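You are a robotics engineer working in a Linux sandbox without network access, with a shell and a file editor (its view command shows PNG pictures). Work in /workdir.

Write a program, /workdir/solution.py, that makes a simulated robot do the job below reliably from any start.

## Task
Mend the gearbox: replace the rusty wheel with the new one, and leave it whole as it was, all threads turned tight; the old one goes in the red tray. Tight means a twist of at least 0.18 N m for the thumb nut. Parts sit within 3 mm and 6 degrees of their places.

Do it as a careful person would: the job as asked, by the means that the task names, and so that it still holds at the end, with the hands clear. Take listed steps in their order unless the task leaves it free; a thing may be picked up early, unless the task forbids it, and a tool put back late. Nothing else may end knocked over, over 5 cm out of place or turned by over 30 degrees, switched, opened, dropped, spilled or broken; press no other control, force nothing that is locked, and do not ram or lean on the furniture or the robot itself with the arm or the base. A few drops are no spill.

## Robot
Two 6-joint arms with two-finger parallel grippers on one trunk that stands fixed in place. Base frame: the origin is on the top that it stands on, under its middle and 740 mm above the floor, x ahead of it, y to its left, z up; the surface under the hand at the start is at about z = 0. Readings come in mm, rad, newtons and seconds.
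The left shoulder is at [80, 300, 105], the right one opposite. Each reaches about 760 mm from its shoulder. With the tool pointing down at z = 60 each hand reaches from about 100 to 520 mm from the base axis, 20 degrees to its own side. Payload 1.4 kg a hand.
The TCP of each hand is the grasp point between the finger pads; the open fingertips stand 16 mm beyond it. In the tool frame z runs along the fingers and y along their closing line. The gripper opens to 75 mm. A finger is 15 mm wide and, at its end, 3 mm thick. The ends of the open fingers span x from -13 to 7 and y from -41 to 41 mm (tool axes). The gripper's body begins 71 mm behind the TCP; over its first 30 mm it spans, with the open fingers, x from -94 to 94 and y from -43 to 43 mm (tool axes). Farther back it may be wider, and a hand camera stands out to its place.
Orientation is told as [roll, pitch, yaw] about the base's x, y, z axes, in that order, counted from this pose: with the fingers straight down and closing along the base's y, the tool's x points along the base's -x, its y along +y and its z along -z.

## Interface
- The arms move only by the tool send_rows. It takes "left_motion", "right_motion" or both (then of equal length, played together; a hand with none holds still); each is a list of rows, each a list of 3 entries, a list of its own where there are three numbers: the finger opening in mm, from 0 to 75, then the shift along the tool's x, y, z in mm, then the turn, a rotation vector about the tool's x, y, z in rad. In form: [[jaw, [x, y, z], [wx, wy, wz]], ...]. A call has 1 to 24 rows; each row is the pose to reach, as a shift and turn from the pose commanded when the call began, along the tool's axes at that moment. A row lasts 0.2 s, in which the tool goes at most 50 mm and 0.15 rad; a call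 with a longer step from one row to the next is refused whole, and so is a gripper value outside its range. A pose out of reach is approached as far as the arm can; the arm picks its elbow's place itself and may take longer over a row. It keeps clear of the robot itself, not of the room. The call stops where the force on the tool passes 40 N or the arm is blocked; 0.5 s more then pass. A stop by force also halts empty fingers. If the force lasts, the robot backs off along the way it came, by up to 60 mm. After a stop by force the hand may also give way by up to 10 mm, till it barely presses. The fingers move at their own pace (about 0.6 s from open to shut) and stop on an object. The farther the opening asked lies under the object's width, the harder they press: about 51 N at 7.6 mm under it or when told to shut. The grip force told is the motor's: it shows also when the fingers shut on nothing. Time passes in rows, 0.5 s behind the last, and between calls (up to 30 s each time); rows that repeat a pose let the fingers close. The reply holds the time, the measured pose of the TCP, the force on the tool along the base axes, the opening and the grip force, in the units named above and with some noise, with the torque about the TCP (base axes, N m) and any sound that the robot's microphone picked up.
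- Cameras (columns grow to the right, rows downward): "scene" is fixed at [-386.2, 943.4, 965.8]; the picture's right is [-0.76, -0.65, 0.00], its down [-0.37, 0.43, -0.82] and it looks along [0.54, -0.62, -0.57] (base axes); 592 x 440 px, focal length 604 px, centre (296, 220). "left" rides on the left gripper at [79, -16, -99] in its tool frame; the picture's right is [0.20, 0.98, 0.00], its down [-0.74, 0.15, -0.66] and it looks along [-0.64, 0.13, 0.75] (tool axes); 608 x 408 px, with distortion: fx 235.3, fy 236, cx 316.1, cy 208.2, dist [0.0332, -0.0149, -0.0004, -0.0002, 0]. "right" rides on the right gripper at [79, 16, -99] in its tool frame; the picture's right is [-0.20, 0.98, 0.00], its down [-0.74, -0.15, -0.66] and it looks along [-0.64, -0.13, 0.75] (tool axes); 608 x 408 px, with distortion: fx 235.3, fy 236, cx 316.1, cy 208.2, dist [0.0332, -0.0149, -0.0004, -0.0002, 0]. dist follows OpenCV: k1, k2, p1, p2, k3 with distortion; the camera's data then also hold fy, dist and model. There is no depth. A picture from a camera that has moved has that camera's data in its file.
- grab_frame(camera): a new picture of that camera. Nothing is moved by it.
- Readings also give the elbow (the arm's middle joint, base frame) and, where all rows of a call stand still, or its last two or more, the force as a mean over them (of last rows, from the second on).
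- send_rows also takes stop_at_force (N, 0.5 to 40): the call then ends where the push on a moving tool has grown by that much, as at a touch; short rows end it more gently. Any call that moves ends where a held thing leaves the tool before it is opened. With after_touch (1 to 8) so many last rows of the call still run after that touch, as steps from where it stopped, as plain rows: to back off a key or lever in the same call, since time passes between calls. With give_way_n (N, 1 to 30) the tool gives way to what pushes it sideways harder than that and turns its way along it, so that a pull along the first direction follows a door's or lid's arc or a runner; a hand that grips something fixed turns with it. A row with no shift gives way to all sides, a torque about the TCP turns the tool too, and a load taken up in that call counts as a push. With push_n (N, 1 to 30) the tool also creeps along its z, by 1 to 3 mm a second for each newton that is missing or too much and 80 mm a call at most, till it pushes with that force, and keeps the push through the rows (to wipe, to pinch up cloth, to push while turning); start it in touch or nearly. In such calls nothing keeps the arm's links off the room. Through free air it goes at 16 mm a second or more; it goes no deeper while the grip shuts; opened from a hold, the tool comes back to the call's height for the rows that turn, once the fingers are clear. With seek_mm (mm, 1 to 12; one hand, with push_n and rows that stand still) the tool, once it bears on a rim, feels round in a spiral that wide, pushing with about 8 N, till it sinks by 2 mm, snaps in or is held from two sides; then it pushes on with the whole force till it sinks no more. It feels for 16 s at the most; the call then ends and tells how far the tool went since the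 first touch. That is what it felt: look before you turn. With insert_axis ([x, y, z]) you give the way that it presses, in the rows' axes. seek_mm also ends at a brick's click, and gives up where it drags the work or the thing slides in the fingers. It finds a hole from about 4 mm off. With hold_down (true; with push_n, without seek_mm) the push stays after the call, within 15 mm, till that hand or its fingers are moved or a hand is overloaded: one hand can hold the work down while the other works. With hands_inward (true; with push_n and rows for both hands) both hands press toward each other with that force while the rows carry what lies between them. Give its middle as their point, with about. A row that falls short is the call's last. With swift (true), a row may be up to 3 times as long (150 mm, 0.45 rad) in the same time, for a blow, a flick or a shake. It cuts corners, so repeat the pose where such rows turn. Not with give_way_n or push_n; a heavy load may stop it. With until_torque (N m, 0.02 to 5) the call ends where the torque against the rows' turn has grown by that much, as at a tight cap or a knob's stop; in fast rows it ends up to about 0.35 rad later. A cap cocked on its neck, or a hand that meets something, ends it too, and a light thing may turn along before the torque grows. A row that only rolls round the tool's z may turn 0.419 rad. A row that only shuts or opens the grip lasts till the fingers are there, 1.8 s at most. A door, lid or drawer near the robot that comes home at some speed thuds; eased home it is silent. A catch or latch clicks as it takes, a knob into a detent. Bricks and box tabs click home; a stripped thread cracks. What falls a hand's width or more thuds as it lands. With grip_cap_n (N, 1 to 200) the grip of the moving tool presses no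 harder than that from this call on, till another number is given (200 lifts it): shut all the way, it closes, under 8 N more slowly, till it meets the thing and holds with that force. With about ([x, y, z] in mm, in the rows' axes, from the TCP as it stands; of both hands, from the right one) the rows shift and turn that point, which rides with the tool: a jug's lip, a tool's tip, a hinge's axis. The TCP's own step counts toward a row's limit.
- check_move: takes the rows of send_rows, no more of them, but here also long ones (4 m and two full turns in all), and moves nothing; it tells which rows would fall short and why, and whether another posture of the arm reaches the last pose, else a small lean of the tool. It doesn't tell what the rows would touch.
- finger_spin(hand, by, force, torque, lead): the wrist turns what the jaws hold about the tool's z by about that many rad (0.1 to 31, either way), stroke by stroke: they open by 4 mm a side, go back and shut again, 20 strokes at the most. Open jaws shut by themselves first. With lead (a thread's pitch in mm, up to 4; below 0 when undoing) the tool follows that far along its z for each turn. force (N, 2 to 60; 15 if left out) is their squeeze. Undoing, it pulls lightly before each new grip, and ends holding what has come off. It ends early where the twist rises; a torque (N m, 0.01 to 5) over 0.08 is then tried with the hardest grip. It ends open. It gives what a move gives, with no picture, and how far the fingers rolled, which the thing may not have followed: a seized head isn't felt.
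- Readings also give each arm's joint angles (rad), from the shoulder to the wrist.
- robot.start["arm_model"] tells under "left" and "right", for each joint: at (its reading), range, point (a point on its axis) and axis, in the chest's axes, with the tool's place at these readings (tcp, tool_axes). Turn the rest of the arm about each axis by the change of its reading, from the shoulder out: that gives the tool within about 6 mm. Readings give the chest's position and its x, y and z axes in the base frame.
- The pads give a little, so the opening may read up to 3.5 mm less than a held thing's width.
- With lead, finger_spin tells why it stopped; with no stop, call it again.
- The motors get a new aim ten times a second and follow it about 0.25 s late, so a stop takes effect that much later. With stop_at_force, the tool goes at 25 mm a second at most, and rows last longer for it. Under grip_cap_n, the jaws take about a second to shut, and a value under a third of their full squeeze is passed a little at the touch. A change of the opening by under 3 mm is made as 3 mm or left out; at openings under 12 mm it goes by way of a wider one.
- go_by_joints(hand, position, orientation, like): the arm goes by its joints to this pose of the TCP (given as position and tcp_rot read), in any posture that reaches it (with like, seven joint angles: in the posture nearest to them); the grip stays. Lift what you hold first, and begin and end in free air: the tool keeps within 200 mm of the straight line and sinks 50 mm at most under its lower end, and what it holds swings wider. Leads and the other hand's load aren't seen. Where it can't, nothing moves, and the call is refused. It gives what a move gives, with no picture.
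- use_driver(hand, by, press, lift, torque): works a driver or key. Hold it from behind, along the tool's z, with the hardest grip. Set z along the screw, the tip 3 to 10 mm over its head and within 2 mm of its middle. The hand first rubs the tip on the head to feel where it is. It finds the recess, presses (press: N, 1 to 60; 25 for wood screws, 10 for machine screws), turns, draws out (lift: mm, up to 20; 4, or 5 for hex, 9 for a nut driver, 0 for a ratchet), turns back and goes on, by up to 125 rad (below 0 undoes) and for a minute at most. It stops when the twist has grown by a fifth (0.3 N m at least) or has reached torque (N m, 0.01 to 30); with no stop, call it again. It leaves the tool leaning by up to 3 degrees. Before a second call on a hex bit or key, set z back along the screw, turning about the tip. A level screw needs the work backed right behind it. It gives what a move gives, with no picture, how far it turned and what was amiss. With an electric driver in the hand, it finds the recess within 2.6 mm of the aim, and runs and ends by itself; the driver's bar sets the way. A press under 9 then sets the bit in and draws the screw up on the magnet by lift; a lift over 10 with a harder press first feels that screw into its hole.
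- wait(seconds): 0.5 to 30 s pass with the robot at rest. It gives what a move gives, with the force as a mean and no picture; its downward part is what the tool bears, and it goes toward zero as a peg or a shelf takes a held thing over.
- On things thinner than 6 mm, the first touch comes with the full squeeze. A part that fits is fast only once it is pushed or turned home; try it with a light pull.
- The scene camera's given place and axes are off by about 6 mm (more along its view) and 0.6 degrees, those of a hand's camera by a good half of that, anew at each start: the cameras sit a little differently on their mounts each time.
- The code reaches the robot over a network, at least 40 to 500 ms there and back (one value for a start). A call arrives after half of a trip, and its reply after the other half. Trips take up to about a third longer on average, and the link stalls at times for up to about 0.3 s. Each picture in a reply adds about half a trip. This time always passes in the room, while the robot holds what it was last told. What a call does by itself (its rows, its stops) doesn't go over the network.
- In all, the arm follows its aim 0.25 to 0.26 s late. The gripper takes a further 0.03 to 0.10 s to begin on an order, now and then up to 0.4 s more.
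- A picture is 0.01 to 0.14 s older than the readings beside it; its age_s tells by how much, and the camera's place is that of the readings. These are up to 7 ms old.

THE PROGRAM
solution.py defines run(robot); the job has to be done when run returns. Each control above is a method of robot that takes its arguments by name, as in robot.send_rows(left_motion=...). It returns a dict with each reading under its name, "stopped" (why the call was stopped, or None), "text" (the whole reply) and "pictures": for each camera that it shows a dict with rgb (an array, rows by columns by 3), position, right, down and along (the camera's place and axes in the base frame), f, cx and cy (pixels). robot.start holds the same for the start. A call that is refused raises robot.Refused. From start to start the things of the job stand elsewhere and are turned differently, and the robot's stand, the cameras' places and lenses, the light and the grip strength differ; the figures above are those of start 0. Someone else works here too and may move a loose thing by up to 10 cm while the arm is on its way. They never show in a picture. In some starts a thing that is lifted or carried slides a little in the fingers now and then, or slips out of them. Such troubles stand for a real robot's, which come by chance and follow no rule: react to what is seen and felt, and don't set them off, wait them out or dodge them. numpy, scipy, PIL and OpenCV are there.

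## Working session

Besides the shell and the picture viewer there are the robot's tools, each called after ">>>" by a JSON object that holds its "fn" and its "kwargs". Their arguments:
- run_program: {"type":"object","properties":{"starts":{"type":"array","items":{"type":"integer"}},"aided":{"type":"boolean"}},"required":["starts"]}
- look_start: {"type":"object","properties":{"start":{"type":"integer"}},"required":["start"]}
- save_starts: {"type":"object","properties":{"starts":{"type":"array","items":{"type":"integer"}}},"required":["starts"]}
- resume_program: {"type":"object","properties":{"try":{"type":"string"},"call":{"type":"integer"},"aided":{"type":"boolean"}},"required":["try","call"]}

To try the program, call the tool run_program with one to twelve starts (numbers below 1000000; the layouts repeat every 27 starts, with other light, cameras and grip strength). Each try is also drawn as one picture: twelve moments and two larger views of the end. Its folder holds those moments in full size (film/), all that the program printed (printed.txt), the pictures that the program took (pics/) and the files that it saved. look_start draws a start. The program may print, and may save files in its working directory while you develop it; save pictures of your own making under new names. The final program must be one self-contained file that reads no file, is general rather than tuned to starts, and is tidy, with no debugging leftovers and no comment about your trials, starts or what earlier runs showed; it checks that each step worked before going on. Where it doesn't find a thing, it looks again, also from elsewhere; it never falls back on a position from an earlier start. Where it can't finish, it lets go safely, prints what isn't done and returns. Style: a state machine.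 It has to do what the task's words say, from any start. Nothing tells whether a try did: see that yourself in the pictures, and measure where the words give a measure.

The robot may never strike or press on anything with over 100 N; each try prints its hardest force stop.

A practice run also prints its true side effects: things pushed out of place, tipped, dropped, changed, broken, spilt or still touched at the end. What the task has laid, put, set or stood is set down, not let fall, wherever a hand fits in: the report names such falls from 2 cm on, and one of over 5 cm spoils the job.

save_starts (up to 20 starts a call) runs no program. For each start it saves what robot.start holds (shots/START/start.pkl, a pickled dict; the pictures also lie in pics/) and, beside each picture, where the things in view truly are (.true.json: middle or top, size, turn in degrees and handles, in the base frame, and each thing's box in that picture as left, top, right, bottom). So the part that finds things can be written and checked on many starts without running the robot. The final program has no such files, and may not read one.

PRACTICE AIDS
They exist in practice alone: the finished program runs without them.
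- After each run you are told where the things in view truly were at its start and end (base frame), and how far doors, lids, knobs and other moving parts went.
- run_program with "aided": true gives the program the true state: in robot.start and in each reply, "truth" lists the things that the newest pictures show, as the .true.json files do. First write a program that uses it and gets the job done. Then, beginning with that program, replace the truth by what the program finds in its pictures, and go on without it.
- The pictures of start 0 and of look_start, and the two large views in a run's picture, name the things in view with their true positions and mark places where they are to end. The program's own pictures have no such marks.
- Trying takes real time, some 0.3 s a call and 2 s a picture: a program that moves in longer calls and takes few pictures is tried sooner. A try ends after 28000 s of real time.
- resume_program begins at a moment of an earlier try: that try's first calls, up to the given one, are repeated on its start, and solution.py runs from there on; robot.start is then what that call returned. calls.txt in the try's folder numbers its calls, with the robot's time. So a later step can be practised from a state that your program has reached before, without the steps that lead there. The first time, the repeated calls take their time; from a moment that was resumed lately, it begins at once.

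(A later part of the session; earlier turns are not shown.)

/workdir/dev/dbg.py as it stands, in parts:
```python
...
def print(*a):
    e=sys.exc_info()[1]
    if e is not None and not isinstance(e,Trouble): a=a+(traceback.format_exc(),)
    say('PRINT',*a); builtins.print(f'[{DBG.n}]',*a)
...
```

View /tmp/c155.png

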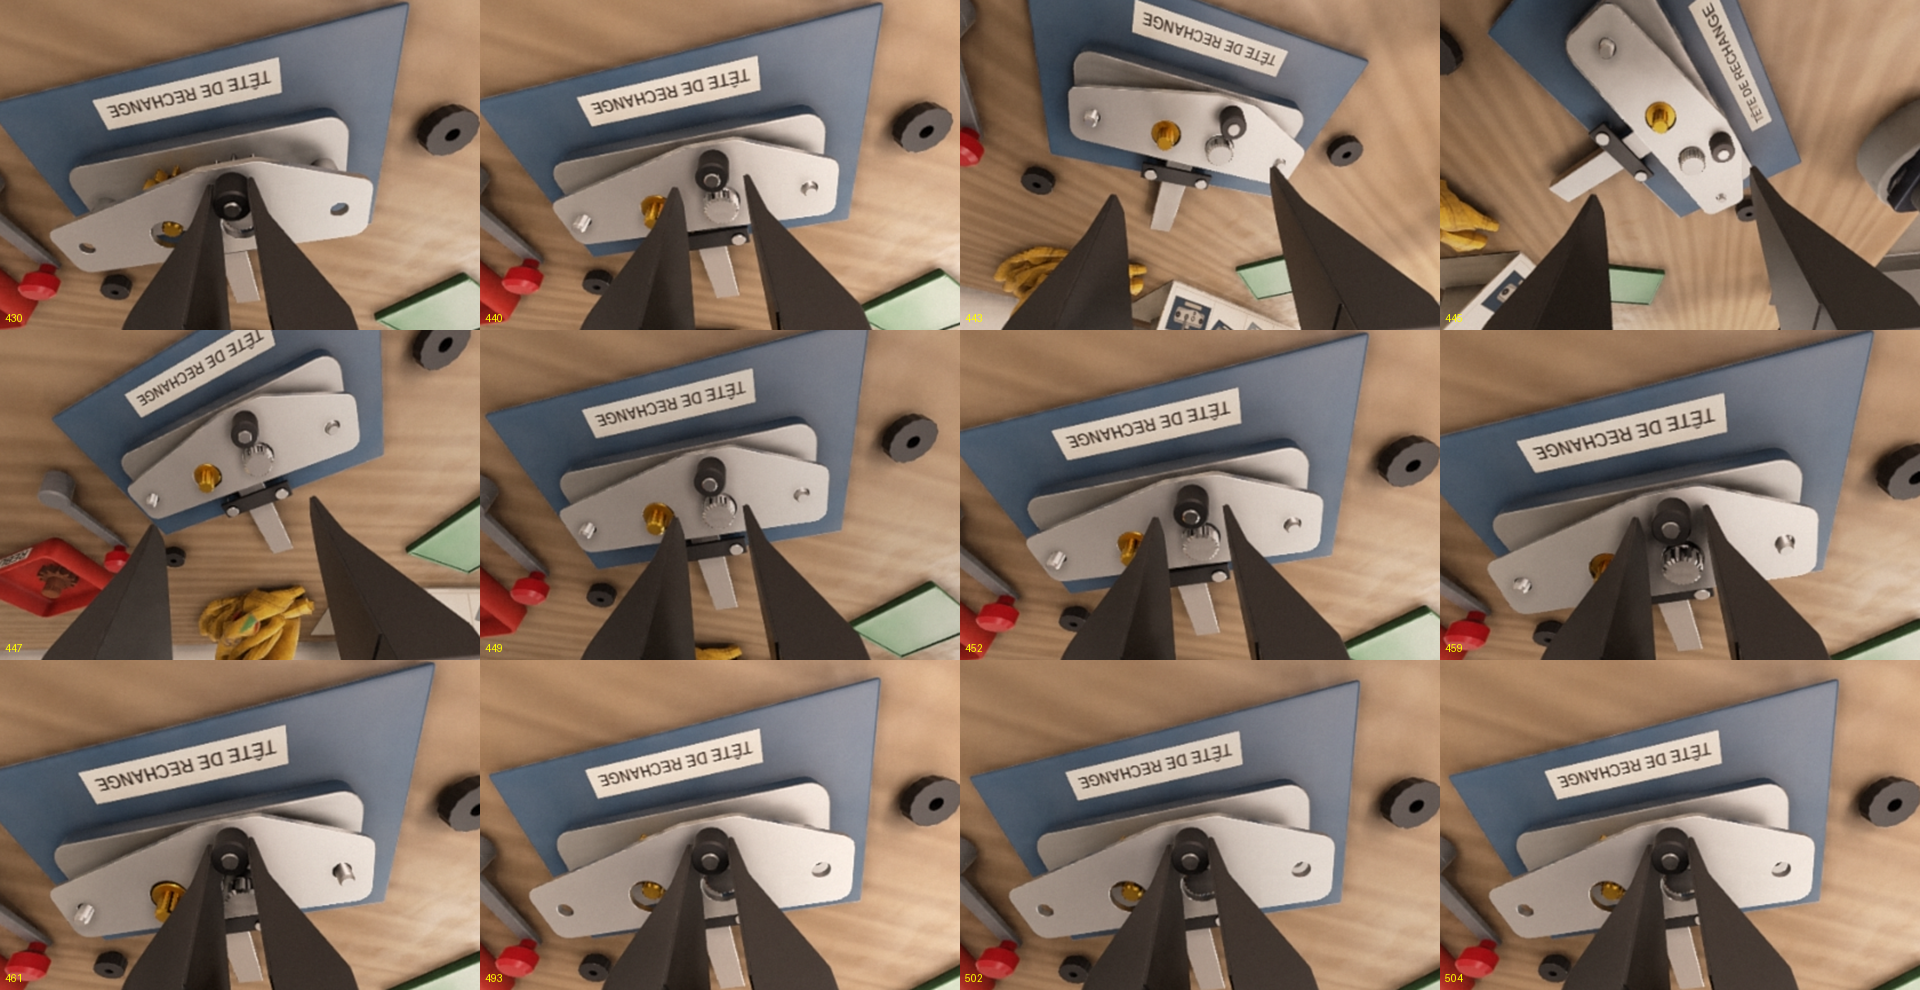

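>>> {"fn": "run_program", "kwargs": {"starts": [160,161,162,163,164,165,166,167,168,169,170,171]}}

```text
start 160: the program ran to its end; ended at 1227 s after 593 calls; force stops 0; side effects: none; picture: runs/047_start160/film.png
truly, at the start (base frame, mm): gearbox housing middle [240.0, -8.0, 29.0], turned -55.0 degrees; new wheel middle [438.0, 228.0, 17.0], turned 68.0 degrees; gear cover middle [203.0, -34.0, 53.0], turned -55.0 degrees; thumb nut middle [167.0, 31.0, 55.0], turned -55.0 degrees; thumb nut middle [252.0, -90.0, 55.0], turned -55.0 degrees; crank middle [263.0, -19.0, 76.0], turned -40.0 degrees; rusty wheel middle [198.0, -12.0, 45.0], turned -55.0 degrees; scrap top [361.0, -288.0, 4.0], turned -83.0 degrees; red tray middle [361.0, -288.0, 16.0], turned -83.0 degrees; green parts tray middle [340.0, 310.0, 6.0], turned -78.0 degrees; opener leaflet middle [591.0, 415.0, 133.0], turned -92.0 degrees; yellow t-shirt middle [568.0, 17.0, 38.0], its own corners (two of the hem, then the upper outer ends) [[653.0, 6.0, 2.0], [563.0, -10.0, 2.0], [550.0, 117.0, 1.0], [625.0, -58.0, 2.0]], the middle of its top edge [479.0, 77.0, 1.0], 17% lying open
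truly, at the end (base frame, mm): gearbox housing middle [241.0, -8.0, 29.0], turned -55.0 degrees; brass gear middle [222.0, -47.0, 46.0], turned -40.0 degrees; new wheel middle [197.0, -12.0, 45.0], turned 95.0 degrees; gear cover middle [203.0, -34.0, 53.0], turned -55.0 degrees; thumb nut middle [168.0, 31.0, 55.0], turned 60.0 degrees; thumb nut middle [252.0, -90.0, 55.0], turned -20.0 degrees; crank middle [263.0, -19.0, 76.0], turned -40.0 degrees; rusty wheel middle [356.0, -295.0, 21.0], turned -90.0 degrees; scrap top [360.0, -288.0, 4.0], turned -83.0 degrees; green parts tray middle [340.0, 310.0, 6.0], turned -78.0 degrees; red tray middle [360.0, -288.0, 16.0], turned -83.0 degrees; opener leaflet middle [591.0, 415.0, 133.0], turned -92.0 degrees
Trouble with 'take off the cover': the cover finds nothing to stand on.
The gearbox is mended.

start 161: the program ran to its end; ended at 1232 s after 677 calls; force stops 0; side effects: none; picture: runs/047_start161/film.png
truly, at the start (base frame, mm): gearbox housing middle [249.0, 3.0, 29.0], turned -94.0 degrees; new wheel middle [236.0, 227.0, 17.0], turned 77.0 degrees; gear cover middle [203.0, 7.0, 53.0], turned -94.0 degrees; thumb nut middle [217.0, 80.0, 55.0], turned -94.0 degrees; thumb nut middle [206.0, -68.0, 55.0], turned -94.0 degrees; crank middle [259.0, -19.0, 76.0], turned -79.0 degrees; rusty wheel middle [213.0, 27.0, 45.0], turned -94.0 degrees; scrap top [342.0, -356.0, 4.0], turned -103.0 degrees; green parts tray middle [361.0, 266.0, 6.0], turned -112.0 degrees; red tray middle [342.0, -356.0, 16.0], turned -103.0 degrees; opener leaflet middle [594.0, 356.0, 133.0], turned -87.0 degrees; yellow t-shirt middle [568.0, -33.0, 38.0], its own corners (two of the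 hem, then the upper outer ends) [[653.0, -44.0, 2.0], [563.0, -60.0, 2.0], [550.0, 67.0, 1.0], [625.0, -108.0, 2.0]], the middle of its top edge [479.0, 27.0, 1.0], 17% lying open; ring nut middle [500.0, 488.0, -268.0], turned -90.0 degrees; glass crate middle [220.0, 413.0, -261.0], turned -90.0 degrees; grey parts tray middle [555.0, 413.0, -275.0], turned -90.0 degrees
truly, at the end (base frame, mm): gearbox housing middle [249.0, 3.0, 29.0], turned -94.0 degrees; new wheel middle [213.0, 27.0, 45.0], turned 57.0 degrees; gear cover middle [203.0, 7.0, 53.0], turned -94.0 degrees; thumb nut middle [217.0, 80.0, 55.0], turned 88.0 degrees; thumb nut middle [206.0, -68.0, 55.0], turned 63.0 degrees; crank middle [260.0, -18.0, 76.0], turned -78.0 degrees; rusty wheel middle [334.0, -364.0, 21.0], turned -120.0 degrees; scrap top [342.0, -356.0, 4.0], turned -103.0 degrees; red tray middle [342.0, -356.0, 16.0], turned -103.0 degrees; green parts tray middle [361.0, 266.0, 6.0], turned -112.0 degrees; opener leaflet middle [594.0, 356.0, 133.0], turned -87.0 degrees; glass crate middle [220.0, 413.0, -261.0], turned -90.0 degrees
The gearbox is mended.

start 162: the program ran to its end; ended at 1198 s after 634 calls; force stops 0; side effects: none; picture: runs/047_start162/film.png
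truly, at the start (base frame, mm): gearbox housing middle [251.0, -32.0, 29.0], turned -91.0 degrees; new wheel middle [442.0, 218.0, 17.0], turned 31.0 degrees; gear cover middle [205.0, -31.0, 53.0], turned -91.0 degrees; thumb nut middle [215.0, 43.0, 55.0], turned -91.0 degrees; thumb nut middle [212.0, -105.0, 55.0], turned -91.0 degrees; crank middle [263.0, -54.0, 76.0], turned -76.0 degrees; rusty wheel middle [214.0, -10.0, 45.0], turned -91.0 degrees; scrap top [333.0, -290.0, 4.0], turned -62.0 degrees; red tray middle [333.0, -290.0, 16.0], turned -62.0 degrees; green parts tray middle [340.0, 260.0, 6.0], turned -90.0 degrees; opener leaflet middle [599.0, 339.0, 133.0], turned -91.0 degrees; yellow t-shirt middle [568.0, -33.0, 38.0], its own corners (two of the hem, then the upper outer ends) [[653.0, -44.0, 2.0], [563.0, -60.0, 2.0], [550.0, 67.0, 1.0], [625.0, -108.0, 2.0]], the middle of its top edge [479.0, 27.0, 1.0], 17% lying open
truly, at the end (base frame, mm): gearbox housing middle [251.0, -32.0, 29.0], turned -91.0 degrees; brass gear middle [213.0, -52.0, 46.0], turned -75.0 degrees; new wheel middle [214.0, -10.0, 45.0], turned 88.0 degrees; gear cover middle [205.0, -31.0, 53.0], turned -91.0 degrees; thumb nut middle [215.0, 43.0, 55.0], turned 32.0 degrees; thumb nut middle [212.0, -105.0, 55.0], turned 112.0 degrees; crank middle [263.0, -53.0, 76.0], turned -74.0 degrees; rusty wheel middle [332.0, -293.0, 21.0], turned -121.0 degrees; scrap top [333.0, -290.0, 4.0], turned -62.0 degrees; red tray middle [333.0, -290.0, 16.0], turned -62.0 degrees; green parts tray middle [340.0, 260.0, 6.0], turned -90.0 degrees; opener leaflet middle [599.0, 339.0, 133.0], turned -91.0 degrees
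The gearbox is mended.

start 163: the program ran to its end; ended at 1331 s after 622 calls; force stops 0; side effects: none; picture: runs/047_start163/film.png
truly, at the start (base frame, mm): gearbox housing middle [236.0, 12.0, 29.0], turned -99.0 degrees; new wheel middle [312.0, 289.0, 27.0], turned 37.0 degrees; gear cover middle [191.0, 20.0, 53.0], turned -99.0 degrees; thumb nut middle [211.0, 91.0, 55.0], turned -99.0 degrees; thumb nut middle [188.0, -55.0, 55.0], turned -99.0 degrees; crank middle [245.0, -11.0, 76.0], turned -84.0 degrees; rusty wheel middle [203.0, 39.0, 45.0], turned -99.0 degrees; scrap top [379.0, -348.0, 4.0], turned -66.0 degrees; green parts tray middle [342.0, 300.0, 6.0], turned -70.0 degrees; red tray middle [379.0, -348.0, 16.0], turned -66.0 degrees; opener leaflet middle [581.0, 321.0, 133.0], turned -100.0 degrees; yellow t-shirt middle [568.0, -33.0, 38.0], its own corners (two of the hem, then the upper outer ends) [[653.0, -44.0, 2.0], [563.0, -60.0, 2.0], [550.0, 67.0, 1.0], [625.0, -108.0, 2.0]], the middle of its top edge [479.0, 27.0, 1.0], 17% lying open
truly, at the end (base frame, mm): gearbox housing middle [236.0, 12.0, 29.0], turned -99.0 degrees; new wheel middle [203.0, 39.0, 45.0], turned -10.0 degrees; gear cover middle [192.0, 20.0, 53.0], turned -100.0 degrees; thumb nut middle [211.0, 91.0, 55.0], turned 114.0 degrees; thumb nut middle [187.0, -55.0, 55.0], turned -41.0 degrees; crank middle [245.0, -11.0, 76.0], turned -83.0 degrees; rusty wheel middle [381.0, -348.0, 21.0], turned 148.0 degrees; scrap top [379.0, -348.0, 4.0], turned -66.0 degrees; green parts tray middle [342.0, 300.0, 6.0], turned -70.0 degrees; red tray middle [379.0, -348.0, 16.0], turned -66.0 degrees; opener leaflet middle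 [581.0, 321.0, 133.0], turned -100.0 degrees
The gearbox is mended.

start 164: the program ran to its end; ended at 1198 s after 625 calls; force stops 0; side effects: none; picture: runs/047_start164/film.png
truly, at the start (base frame, mm): gearbox housing middle [206.0, -7.0, 29.0], turned -107.0 degrees; new wheel middle [217.0, 217.0, 17.0], turned 59.0 degrees; gear cover middle [163.0, 6.0, 53.0], turned -107.0 degrees; thumb nut middle [191.0, 74.0, 55.0], turned -107.0 degrees; thumb nut middle [149.0, -67.0, 55.0], turned -107.0 degrees; crank middle [212.0, -32.0, 76.0], turned -92.0 degrees; rusty wheel middle [176.0, 24.0, 45.0], turned -107.0 degrees; scrap top [450.0, -321.0, 4.0], turned -106.0 degrees; green parts tray middle [372.0, 300.0, 6.0], turned -119.0 degrees; red tray middle [450.0, -321.0, 16.0], turned -106.0 degrees; opener leaflet middle [574.0, 364.0, 133.0], turned -91.0 degrees; yellow t-shirt middle [568.0, -33.0, 38.0], its own corners (two of the hem, then the upper outer ends) [[653.0, -44.0, 2.0], [563.0, -60.0, 2.0], [550.0, 67.0, 1.0], [625.0, -108.0, 2.0]], the middle of its top edge [479.0, 27.0, 1.0], 17% lying open
truly, at the end (base frame, mm): gearbox housing middle [206.0, -7.0, 29.0], turned -107.0 degrees; new wheel middle [176.0, 24.0, 45.0], turned 72.0 degrees; gear cover middle [162.0, 6.0, 53.0], turned -107.0 degrees; thumb nut middle [191.0, 74.0, 55.0], turned 139.0 degrees; thumb nut middle [149.0, -67.0, 55.0], turned 55.0 degrees; crank middle [211.0, -33.0, 76.0], turned -93.0 degrees; rusty wheel middle [450.0, -313.0, 21.0], turned 151.0 degrees; scrap top [450.0, -321.0, 4.0], turned -106.0 degrees; green parts tray middle [372.0, 300.0, 6.0], turned -119.0 degrees; red tray middle [450.0, -321.0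, 16.0], turned -106.0 degrees; opener leaflet middle [574.0, 364.0, 133.0], turned -91.0 degrees
The gearbox is mended.

start 165: the program ran to its end; ended at 1364 s after 668 calls; force stops 0; side effects: none; picture: runs/047_start165/film.png
truly, at the start (base frame, mm): gearbox housing middle [199.0, 5.0, 29.0], turned -93.0 degrees; new wheel middle [231.0, 279.0, 17.0], turned 75.0 degrees; gear cover middle [154.0, 7.0, 53.0], turned -93.0 degrees; thumb nut middle [165.0, 80.0, 55.0], turned -93.0 degrees; thumb nut middle [159.0, -68.0, 55.0], turned -93.0 degrees; crank middle [211.0, -18.0, 76.0], turned -78.0 degrees; rusty wheel middle [163.0, 28.0, 45.0], turned -93.0 degrees; scrap top [386.0, -212.0, 4.0], turned -95.0 degrees; green parts tray middle [366.0, 285.0, 6.0], turned -95.0 degrees; red tray middle [386.0, -212.0, 16.0], turned -95.0 degrees; opener leaflet middle [593.0, 373.0, 133.0], turned -84.0 degrees; yellow t-shirt middle [568.0, -33.0, 38.0], its own corners (two of the hem, then the upper outer ends) [[653.0, -44.0, 2.0], [563.0, -60.0, 2.0], [550.0, 67.0, 1.0], [625.0, -108.0, 2.0]], the middle of its top edge [479.0, 27.0, 1.0], 17% lying open
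truly, at the end (base frame, mm): gearbox housing middle [200.0, 5.0, 29.0], turned -93.0 degrees; new wheel middle [163.0, 28.0, 45.0], turned 26.0 degrees; gear cover middle [154.0, 7.0, 53.0], turned -93.0 degrees; thumb nut middle [165.0, 80.0, 55.0], turned 53.0 degrees; thumb nut middle [159.0, -67.0, 55.0], turned -63.0 degrees; crank middle [211.0, -18.0, 76.0], turned -78.0 degrees; rusty wheel middle [387.0, -212.0, 21.0], turned -117.0 degrees; scrap top [386.0, -212.0, 4.0], turned -95.0 degrees; green parts tray middle [366.0, 285.0, 6.0], turned -95.0 degrees; red tray middle [386.0, -212.0, 16.0], turned -95.0 degrees; opener leaflet middle [593.0, 373.0, 133.0], turned -84.0 degrees
The gearbox is mended.

start 166: the program ran to its end; ended at 1155 s after 564 calls; force stops 0; side effects: none; picture: runs/047_start166/film.png
truly, at the start (base frame, mm): gearbox housing middle [284.0, 46.0, 29.0], turned -111.0 degrees; new wheel middle [433.0, 267.0, 17.0], turned -7.0 degrees; gear cover middle [241.0, 62.0, 53.0], turned -111.0 degrees; thumb nut middle [275.0, 129.0, 55.0], turned -111.0 degrees; thumb nut middle [223.0, -10.0, 55.0], turned -111.0 degrees; crank middle [288.0, 21.0, 76.0], turned -96.0 degrees; rusty wheel middle [256.0, 79.0, 45.0], turned -111.0 degrees; scrap top [396.0, -238.0, 4.0], turned -97.0 degrees; red tray middle [396.0, -238.0, 16.0], turned -97.0 degrees; green parts tray middle [357.0, 387.0, 6.0], turned -87.0 degrees; opener leaflet middle [595.0, 402.0, 133.0], turned -91.0 degrees; yellow t-shirt middle [568.0, 67.0, 38.0], its own corners (two of the hem, then the upper outer ends) [[653.0, 56.0, 2.0], [563.0, 40.0, 2.0], [550.0, 167.0, 1.0], [625.0, -8.0, 2.0]], the middle of its top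 edge [479.0, 127.0, 1.0], 17% lying open
truly, at the end (base frame, mm): gearbox housing middle [284.0, 46.0, 29.0], turned -111.0 degrees; new wheel middle [257.0, 79.0, 45.0], turned 40.0 degrees; gear cover middle [242.0, 62.0, 53.0], turned -111.0 degrees; thumb nut middle [275.0, 129.0, 55.0], turned -44.0 degrees; thumb nut middle [223.0, -10.0, 55.0], turned -105.0 degrees; crank middle [287.0, 20.0, 76.0], turned -97.0 degrees; rusty wheel middle [391.0, -238.0, 21.0], turned 2.0 degrees; scrap top [396.0, -238.0, 4.0], turned -97.0 degrees; green parts tray middle [357.0, 387.0, 6.0], turned -87.0 degrees; red tray middle [396.0, -238.0, 16.0], turned -97.0 degrees; opener leaflet middle [595.0, 402.0, 133.0], turned -91.0 degrees
The gearbox is mended.

start 167: the program ran to its end; ended at 1291 s after 611 calls; force stops 0; side effects: none; picture: runs/047_start167/film.png
truly, at the start (base frame, mm): gearbox housing middle [282.0, -30.0, 29.0], turned -137.0 degrees; new wheel middle [382.0, 333.0, 17.0], turned -54.0 degrees; gear cover middle [251.0, 4.0, 53.0], turned -137.0 degrees; thumb nut middle [311.0, 48.0, 55.0], turned -137.0 degrees; thumb nut middle [202.0, -52.0, 55.0], turned -137.0 degrees; crank middle [274.0, -54.0, 76.0], turned -122.0 degrees; rusty wheel middle [272.0, 12.0, 45.0], turned -137.0 degrees; scrap top [369.0, -352.0, 4.0], turned -69.0 degrees; red tray middle [369.0, -352.0, 16.0], turned -69.0 degrees; green parts tray middle [355.0, 238.0, 6.0], turned -91.0 degrees; opener leaflet middle [582.0, 325.0, 133.0], turned -89.0 degrees; yellow t-shirt middle [568.0, -33.0, 38.0], its own corners (two of the hem, then the upper outer ends) [[653.0, -44.0, 2.0], [563.0, -60.0, 2.0], [550.0, 67.0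, 1.0], [625.0, -108.0, 2.0]], the middle of its top edge [479.0, 27.0, 1.0], 17% lying open
truly, at the end (base frame, mm): gearbox housing middle [282.0, -30.0, 29.0], turned -137.0 degrees; brass gear middle [241.0, -16.0, 46.0], turned -122.0 degrees; new wheel middle [272.0, 13.0, 45.0], turned 163.0 degrees; gear cover middle [252.0, 4.0, 53.0], turned -138.0 degrees; thumb nut middle [311.0, 48.0, 55.0], turned -112.0 degrees; thumb nut middle [202.0, -52.0, 55.0], turned 53.0 degrees; crank middle [274.0, -53.0, 76.0], turned -122.0 degrees; rusty wheel middle [366.0, -347.0, 21.0], turned -149.0 degrees; scrap top [369.0, -352.0, 4.0], turned -69.0 degrees; red tray middle [369.0, -352.0, 16.0], turned -69.0 degrees; green parts tray middle [355.0, 238.0, 6.0], turned -91.0 degrees; opener leaflet middle [582.0, 325.0, 133.0], turned -89.0 degrees
The gearbox is mended.

start 168: the program ran to its end; ended at 1139 s after 595 calls; force stops 0; side effects: none; picture: runs/047_start168/film.png
truly, at the start (base frame, mm): gearbox housing middle [292.0, -25.0, 29.0], turned -104.0 degrees; new wheel middle [444.0, 206.0, 17.0], turned 35.0 degrees; gear cover middle [248.0, -13.0, 53.0], turned -104.0 degrees; thumb nut middle [274.0, 56.0, 55.0], turned -104.0 degrees; thumb nut middle [237.0, -87.0, 55.0], turned -104.0 degrees; crank middle [298.0, -49.0, 76.0], turned -89.0 degrees; rusty wheel middle [261.0, 5.0, 45.0], turned -104.0 degrees; scrap top [431.0, -283.0, 4.0], turned -117.0 degrees; red tray middle [431.0, -283.0, 16.0], turned -117.0 degrees; green parts tray middle [340.0, 260.0, 6.0], turned -90.0 degrees; opener leaflet middle [612.0, 356.0, 133.0], turned -91.0 degrees; yellow t-shirt middle [568.0, -33.0, 38.0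], its own corners (two of the hem, then the upper outer ends) [[653.0, -44.0, 2.0], [563.0, -60.0, 2.0], [550.0, 67.0, 1.0], [625.0, -108.0, 2.0]], the middle of its top edge [479.0, 27.0, 1.0], 17% lying open
truly, at the end (base frame, mm): gearbox housing middle [292.0, -25.0, 29.0], turned -104.0 degrees; brass gear middle [251.0, -36.0, 46.0], turned -89.0 degrees; new wheel middle [260.0, 5.0, 45.0], turned 75.0 degrees; gear cover middle [248.0, -14.0, 53.0], turned -104.0 degrees; thumb nut middle [274.0, 56.0, 55.0], turned -120.0 degrees; thumb nut middle [237.0, -87.0, 55.0], turned -96.0 degrees; crank middle [299.0, -48.0, 76.0], turned -88.0 degrees; rusty wheel middle [428.0, -291.0, 21.0], turned -31.0 degrees; scrap top [431.0, -283.0, 4.0], turned -117.0 degrees; green parts tray middle [340.0, 260.0, 6.0], turned -90.0 degrees; red tray middle [431.0, -283.0, 16.0], turned -117.0 degrees; opener leaflet middle [612.0, 356.0, 133.0], turned -91.0 degrees
The gearbox is mended.

start 169: the program ran to its end; ended at 1334 s after 617 calls; force stops 0; side effects: none; picture: runs/047_start169/film.png
truly, at the start (base frame, mm): gearbox housing middle [285.0, -21.0, 29.0], turned -56.0 degrees; new wheel middle [394.0, 276.0, 25.0], turned -59.0 degrees; gear cover middle [248.0, -46.0, 53.0], turned -56.0 degrees; thumb nut middle [213.0, 20.0, 55.0], turned -56.0 degrees; thumb nut middle [296.0, -103.0, 55.0], turned -56.0 degrees; crank middle [308.0, -32.0, 76.0], turned -41.0 degrees; rusty wheel middle [242.0, -24.0, 45.0], turned -56.0 degrees; scrap top [344.0, -307.0, 4.0], turned -102.0 degrees; green parts tray middle [365.0, 287.0, 6.0], turned -79.0 degrees; red tray middle [344.0, -307.0, 16.0], turned -102.0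 degrees; opener leaflet middle [585.0, 359.0, 133.0], turned -95.0 degrees; yellow t-shirt middle [568.0, -33.0, 38.0], its own corners (two of the hem, then the upper outer ends) [[653.0, -44.0, 2.0], [563.0, -60.0, 2.0], [550.0, 67.0, 1.0], [625.0, -108.0, 2.0]], the middle of its top edge [479.0, 27.0, 1.0], 17% lying open
truly, at the end (base frame, mm): gearbox housing middle [286.0, -20.0, 29.0], turned -56.0 degrees; brass gear middle [266.0, -59.0, 46.0], turned -41.0 degrees; new wheel middle [243.0, -24.0, 45.0], turned 35.0 degrees; gear cover middle [248.0, -47.0, 53.0], turned -56.0 degrees; thumb nut middle [296.0, -103.0, 55.0], turned 120.0 degrees; crank middle [307.0, -31.0, 76.0], turned -40.0 degrees; rusty wheel middle [344.0, -310.0, 21.0], turned -120.0 degrees; scrap top [344.0, -307.0, 4.0], turned -102.0 degrees; red tray middle [344.0, -307.0, 16.0], turned -102.0 degrees; green parts tray middle [365.0, 287.0, 6.0], turned -79.0 degrees; opener leaflet middle [585.0, 359.0, 133.0], turned -95.0 degrees
The gearbox is mended.

start 170: the program ran to its end; ended at 1200 s after 619 calls; force stops 0; side effects: none; picture: runs/047_start170/film.png
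truly, at the start (base frame, mm): gearbox housing middle [265.0, -17.0, 29.0], turned -106.0 degrees; new wheel middle [209.0, 177.0, 17.0], turned 11.0 degrees; gear cover middle [221.0, -5.0, 53.0], turned -106.0 degrees; thumb nut middle [249.0, 64.0, 55.0], turned -106.0 degrees; thumb nut middle [208.0, -78.0, 55.0], turned -106.0 degrees; crank middle [270.0, -41.0, 76.0], turned -91.0 degrees; rusty wheel middle [234.0, 14.0, 45.0], turned -106.0 degrees; scrap top [367.0, -283.0, 4.0], turned -67.0 degrees; red tray middle [367.0, -283.0, 16.0], turned -67.0 degrees; green parts tray middle [350.0, 227.0, 6.0], turned -81.0 degrees; opener leaflet middle [545.0, 412.0, 133.0], turned -91.0 degrees; yellow t-shirt middle [518.0, 17.0, 38.0], its own corners (two of the hem, then the upper outer ends) [[603.0, 6.0, 2.0], [513.0, -10.0, 2.0], [500.0, 117.0, 1.0], [575.0, -58.0, 2.0]], the middle of its top edge [429.0, 77.0, 1.0], 17% lying open
truly, at the end (base frame, mm): gearbox housing middle [265.0, -17.0, 29.0], turned -106.0 degrees; brass gear middle [223.0, -27.0, 46.0], turned -91.0 degrees; new wheel middle [234.0, 14.0, 45.0], turned 15.0 degrees; gear cover middle [221.0, -4.0, 53.0], turned -106.0 degrees; thumb nut middle [249.0, 64.0, 55.0], turned 144.0 degrees; thumb nut middle [208.0, -78.0, 55.0], turned -129.0 degrees; crank middle [270.0, -41.0, 76.0], turned -90.0 degrees; rusty wheel middle [363.0, -282.0, 21.0], turned -119.0 degrees; scrap top [367.0, -283.0, 4.0], turned -67.0 degrees; red tray middle [367.0, -283.0, 16.0], turned -67.0 degrees; green parts tray middle [350.0, 227.0, 6.0], turned -81.0 degrees; opener leaflet middle [545.0, 412.0, 133.0], turned -91.0 degrees
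The gearbox is mended.

start 171: the program ran to its end; ended at 1350 s after 636 calls; force stops 0; side effects: none; picture: runs/047_start171/film.png
truly, at the start (base frame, mm): gearbox housing middle [191.0, -30.0, 29.0], turned -86.0 degrees; new wheel middle [157.0, 158.0, 17.0], turned 66.0 degrees; gear cover middle [145.0, -33.0, 53.0], turned -86.0 degrees; thumb nut middle [149.0, 41.0, 55.0], turned -86.0 degrees; thumb nut middle [158.0, -106.0, 55.0], turned -86.0 degrees; crank middle [204.0, -51.0, 76.0], turned -71.0 degrees; rusty wheel middle [152.0, -11.0, 45.0], turned -86.0 degrees; scrap top [358.0, -297.0, 4.0], turned -106.0 degrees; red tray middle [358.0, -297.0, 16.0], turned -106.0 degrees; opener leaflet middle [534.0, 337.0, 133.0], turned -99.0 degrees; green parts tray middle [298.0, 232.0, 6.0], turned -63.0 degrees; yellow t-shirt middle [518.0, -33.0, 38.0], its own corners (two of the hem, then the upper outer ends) [[603.0, -44.0, 2.0], [513.0, -60.0, 2.0], [500.0, 67.0, 1.0], [575.0, -108.0, 2.0]], the middle of its top edge [429.0, 27.0, 1.0], 17% lying open
truly, at the end (base frame, mm): gearbox housing middle [191.0, -30.0, 29.0], turned -86.0 degrees; brass gear middle [154.0, -54.0, 46.0], turned -71.0 degrees; new wheel middle [152.0, -11.0, 45.0], turned 63.0 degrees; gear cover middle [145.0, -33.0, 53.0], turned -87.0 degrees; thumb nut middle [149.0, 41.0, 55.0], turned 42.0 degrees; thumb nut middle [158.0, -106.0, 55.0], turned 55.0 degrees; crank middle [204.0, -50.0, 76.0], turned -70.0 degrees; rusty wheel middle [359.0, -293.0, 21.0], turned -119.0 degrees; scrap top [358.0, -297.0, 4.0], turned -106.0 degrees; red tray middle [358.0, -297.0, 16.0], turned -106.0 degrees; green parts tray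 middle [298.0, 232.0, 6.0], turned -63.0 degrees; opener leaflet middle [534.0, 337.0, 133.0], turned -99.0 degrees; yellow t-shirt middle [518.0, -33.0, 38.0], its own corners (two of the hem, then the upper outer ends) [[603.0, -44.0, 2.0], [513.0, -60.0, 2.0], [500.0, 67.0, 1.0], [575.0, -108.0, 2.0]], the middle of its top edge [429.0, 27.0, 1.0], 17% lying open
The gearbox is mended.
```

```bash
cd /workdir && md5sum solution.py bak/solution_046.py && wc -l solution.py && ls runs | tail -15 && ls runs/047_start169 && ls runs/047_start169/pics | tail -8 && tail -20 runs/047_start169/printed.txt
```

```text
e6bc824f15e976795575f9a1998b1f3e  solution.py
e6bc824f15e976795575f9a1998b1f3e  bak/solution_046.py
2121 solution.py
046_start157
046_start158
046_start159
047_start160
047_start161
047_start162
047_start163
047_start164
047_start165
047_start166
047_start167
047_start168
047_start169
047_start170
047_start171
calls.txt
film
film.png
pics
printed.txt
solution.py
674_right.json
674_right.png
675_right.json
675_right.png
676_right.json
676_right.png
677_right.json
677_right.png
The gearbox is mended.
```

```bash
cd /workdir && python3 - <<'E'
import glob,os
from PIL import Image, ImageDraw
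ims=[]
for s in range(160,172):
    fs=sorted(f for f in glob.glob(f'runs/047_start{s}/pics/*.png') if 'scene' not in f)
    print(s, [os.path.basename(f) for f in fs[-4:]], open(f'runs/047_start{s}/printed.txt').read().strip().replace('\n',' | '))
    im=Image.open(fs[-1]).convert('RGB')
    ImageDraw.Draw(im).text((5,5),f'{s} {os.path.basename(fs[-1])}',fill=(255,255,0))
    ims.append(im)
for k in range(2):
    W=Image.new('RGB',(608*3,408*2))
    for i,im in enumerate(ims[6*k:6*k+6]):
        W.paste(im,((i%3)*608,(i//3)*408))
    W.save(f'/tmp/final_{k}.png')
E
```

```text
160 ['648_right.png', '649_right.png', '650_right.png', '651_right.png'] Trouble with 'take off the cover': the cover finds nothing to stand on. | The gearbox is mended.
161 ['731_left.png', '732_left.png', '733_left.png', '734_left.png'] The gearbox is mended.
162 ['687_right.png', '688_right.png', '689_right.png', '690_right.png'] The gearbox is mended.
163 ['677_left.png', '678_left.png', '679_left.png', '680_left.png'] The gearbox is mended.
164 ['678_left.png', '679_left.png', '680_left.png', '681_left.png'] The gearbox is mended.
165 ['723_right.png', '724_right.png', '726_right.png', '727_right.png'] The gearbox is mended.
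166 ['617_left.png', '618_left.png', '619_left.png', '620_left.png'] The gearbox is mended.
167 ['665_right.png', '666_right.png', '667_right.png', '668_right.png'] The gearbox is mended.
168 ['648_right.png', '649_right.png', '650_right.png', '651_right.png'] The gearbox is mended.
169 ['674_right.png', '675_right.png', '676_right.png', '677_right.png'] The gearbox is mended.
170 ['673_right.png', '674_right.png', '675_right.png', '676_right.png'] The gearbox is mended.
171 ['690_right.png', '691_right.png', '694_right.png', '695_right.png'] The gearbox is mended.
```

View /workdir/runs/047_start169/film.png

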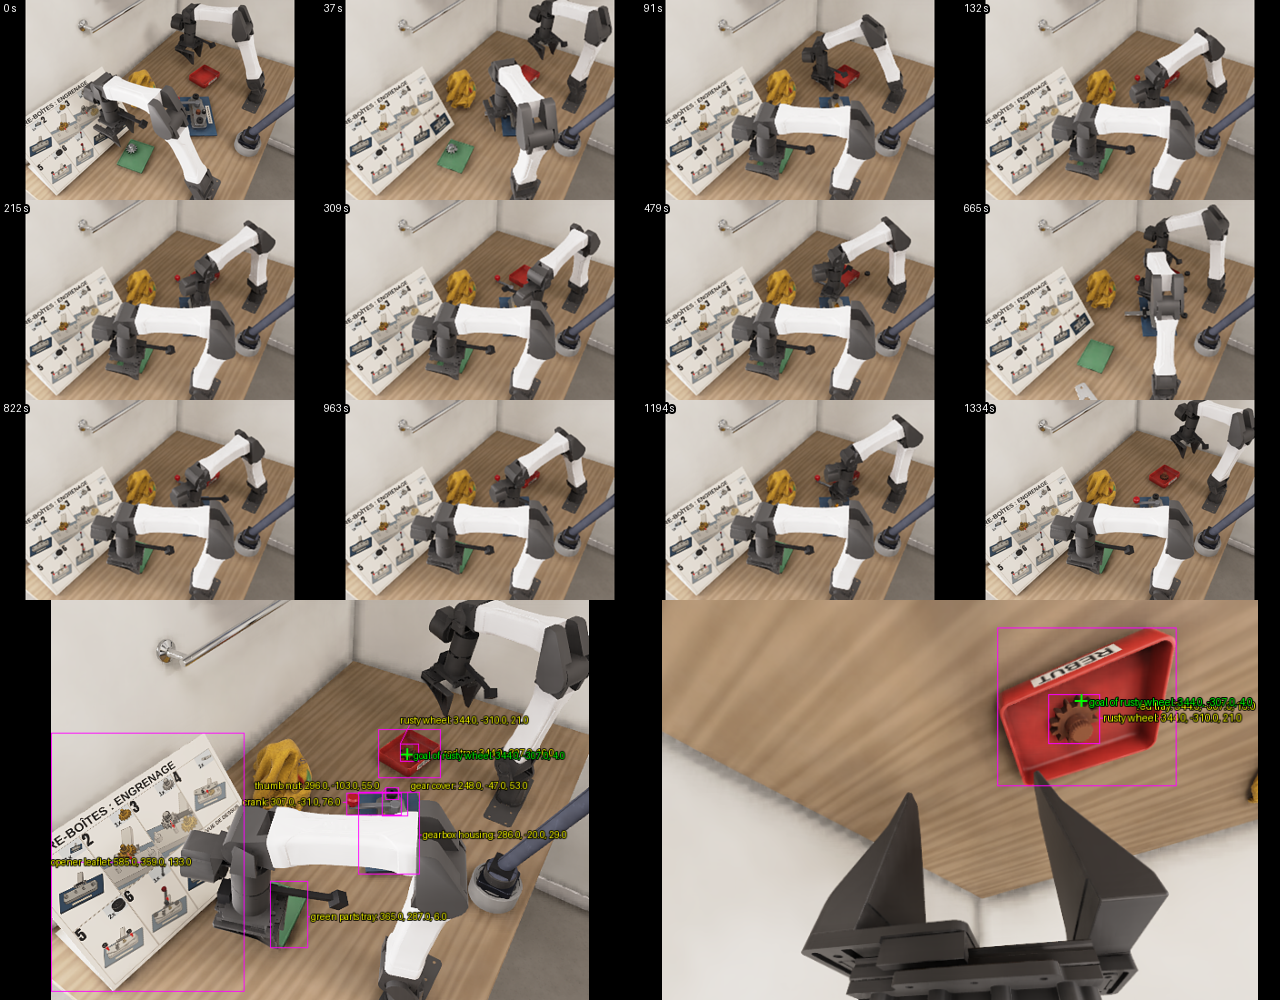

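View /tmp/final_0.png

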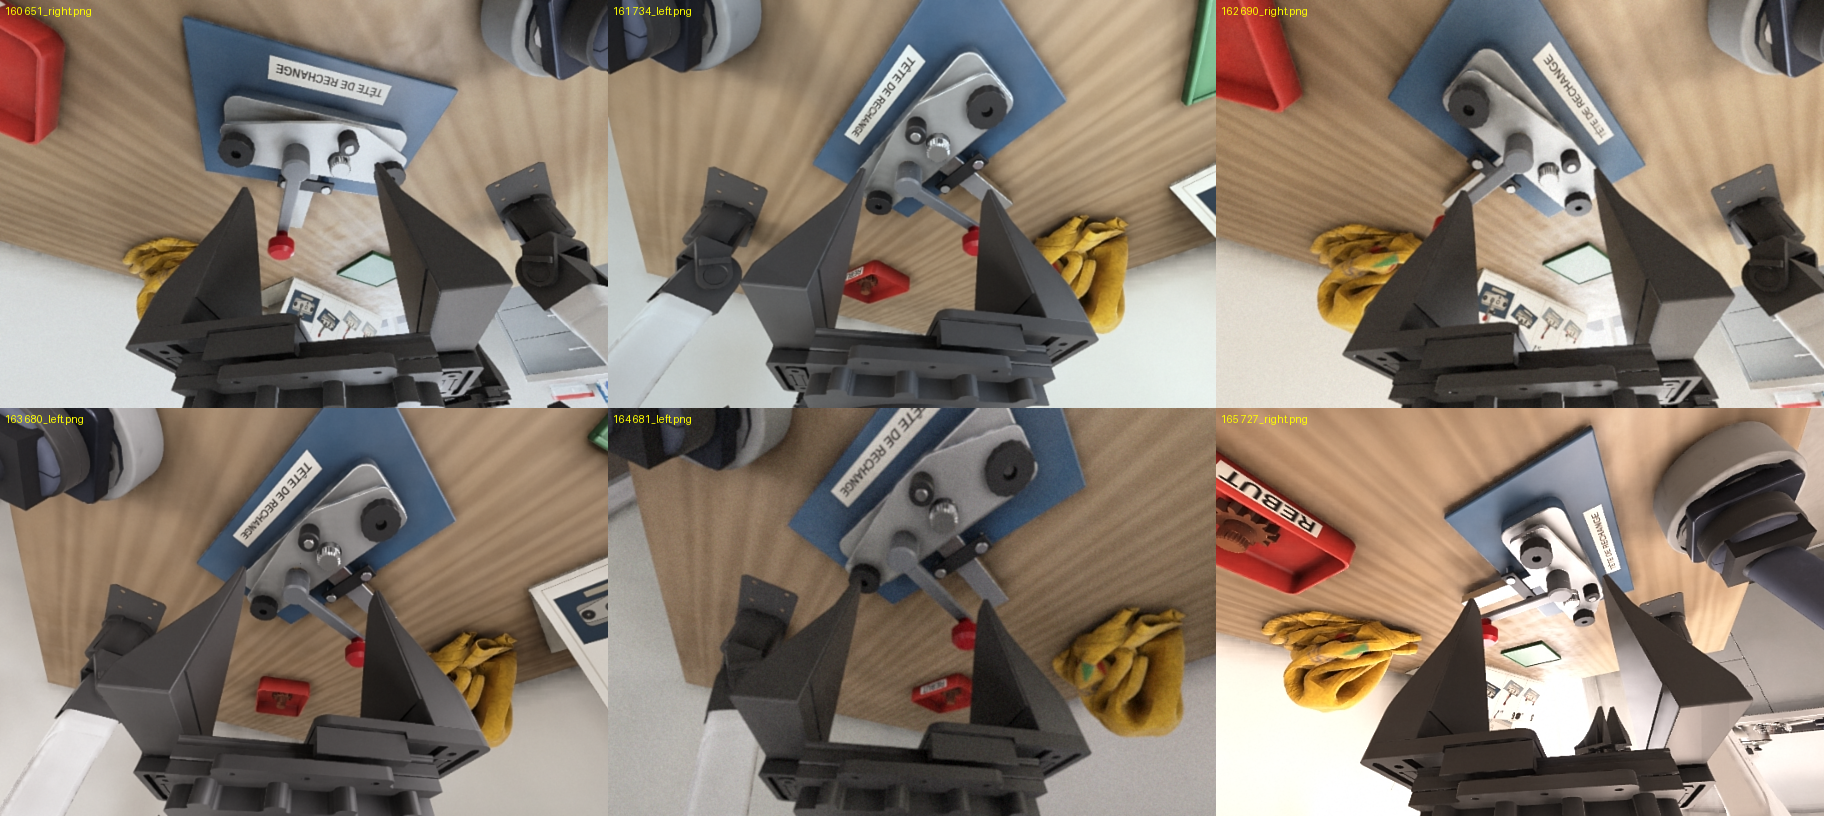

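View /tmp/final_1.png

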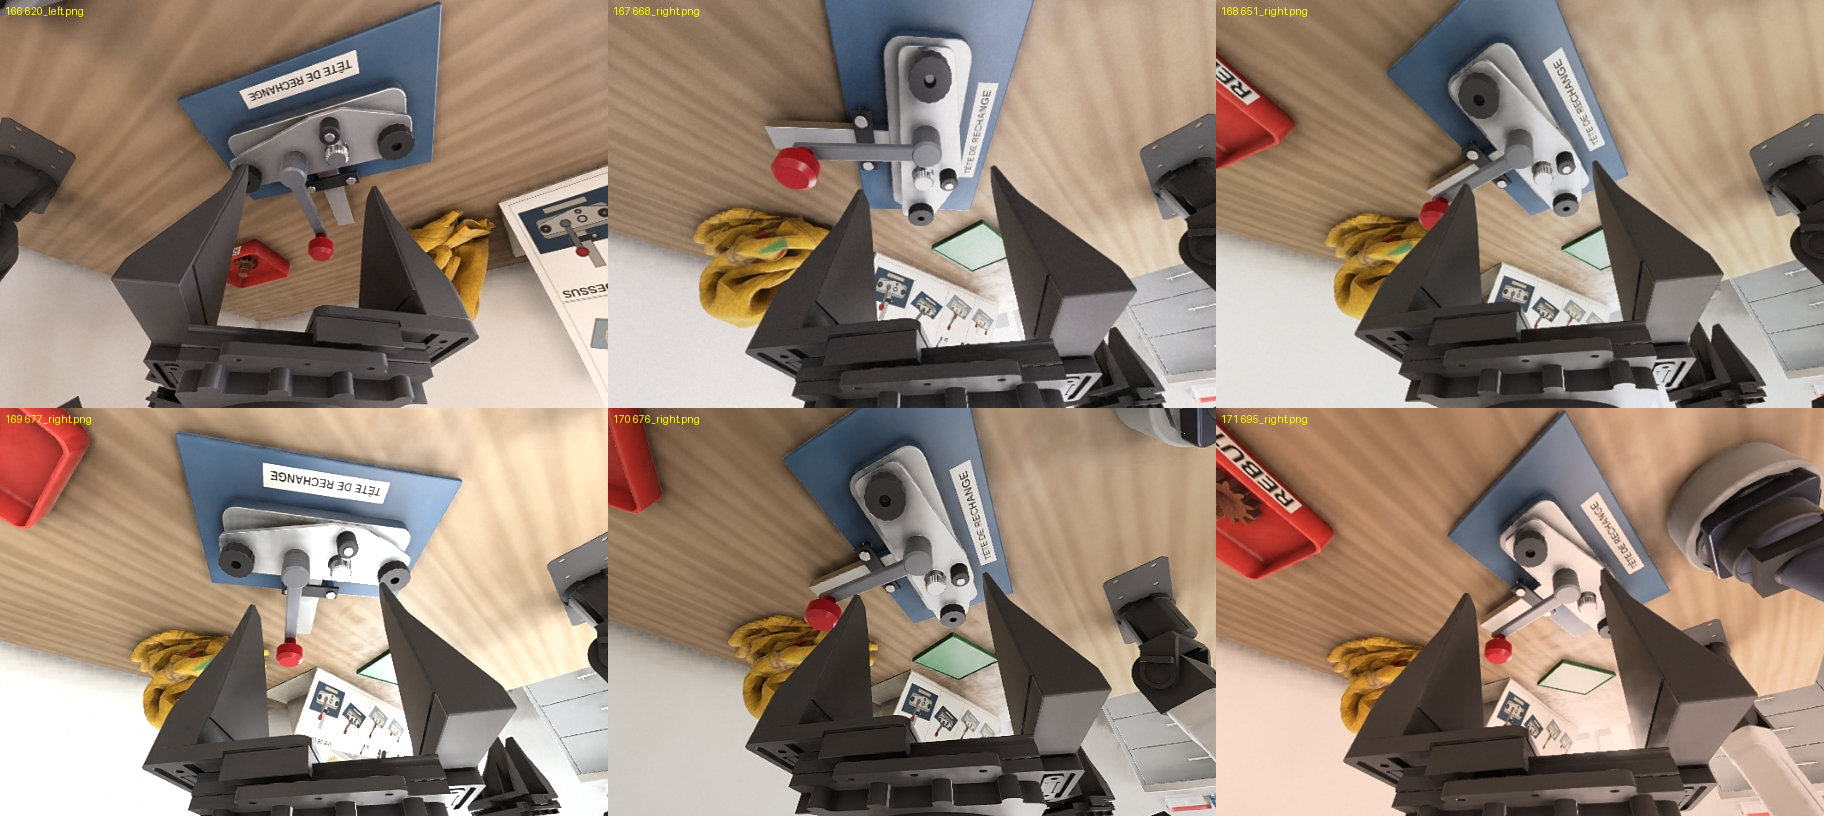

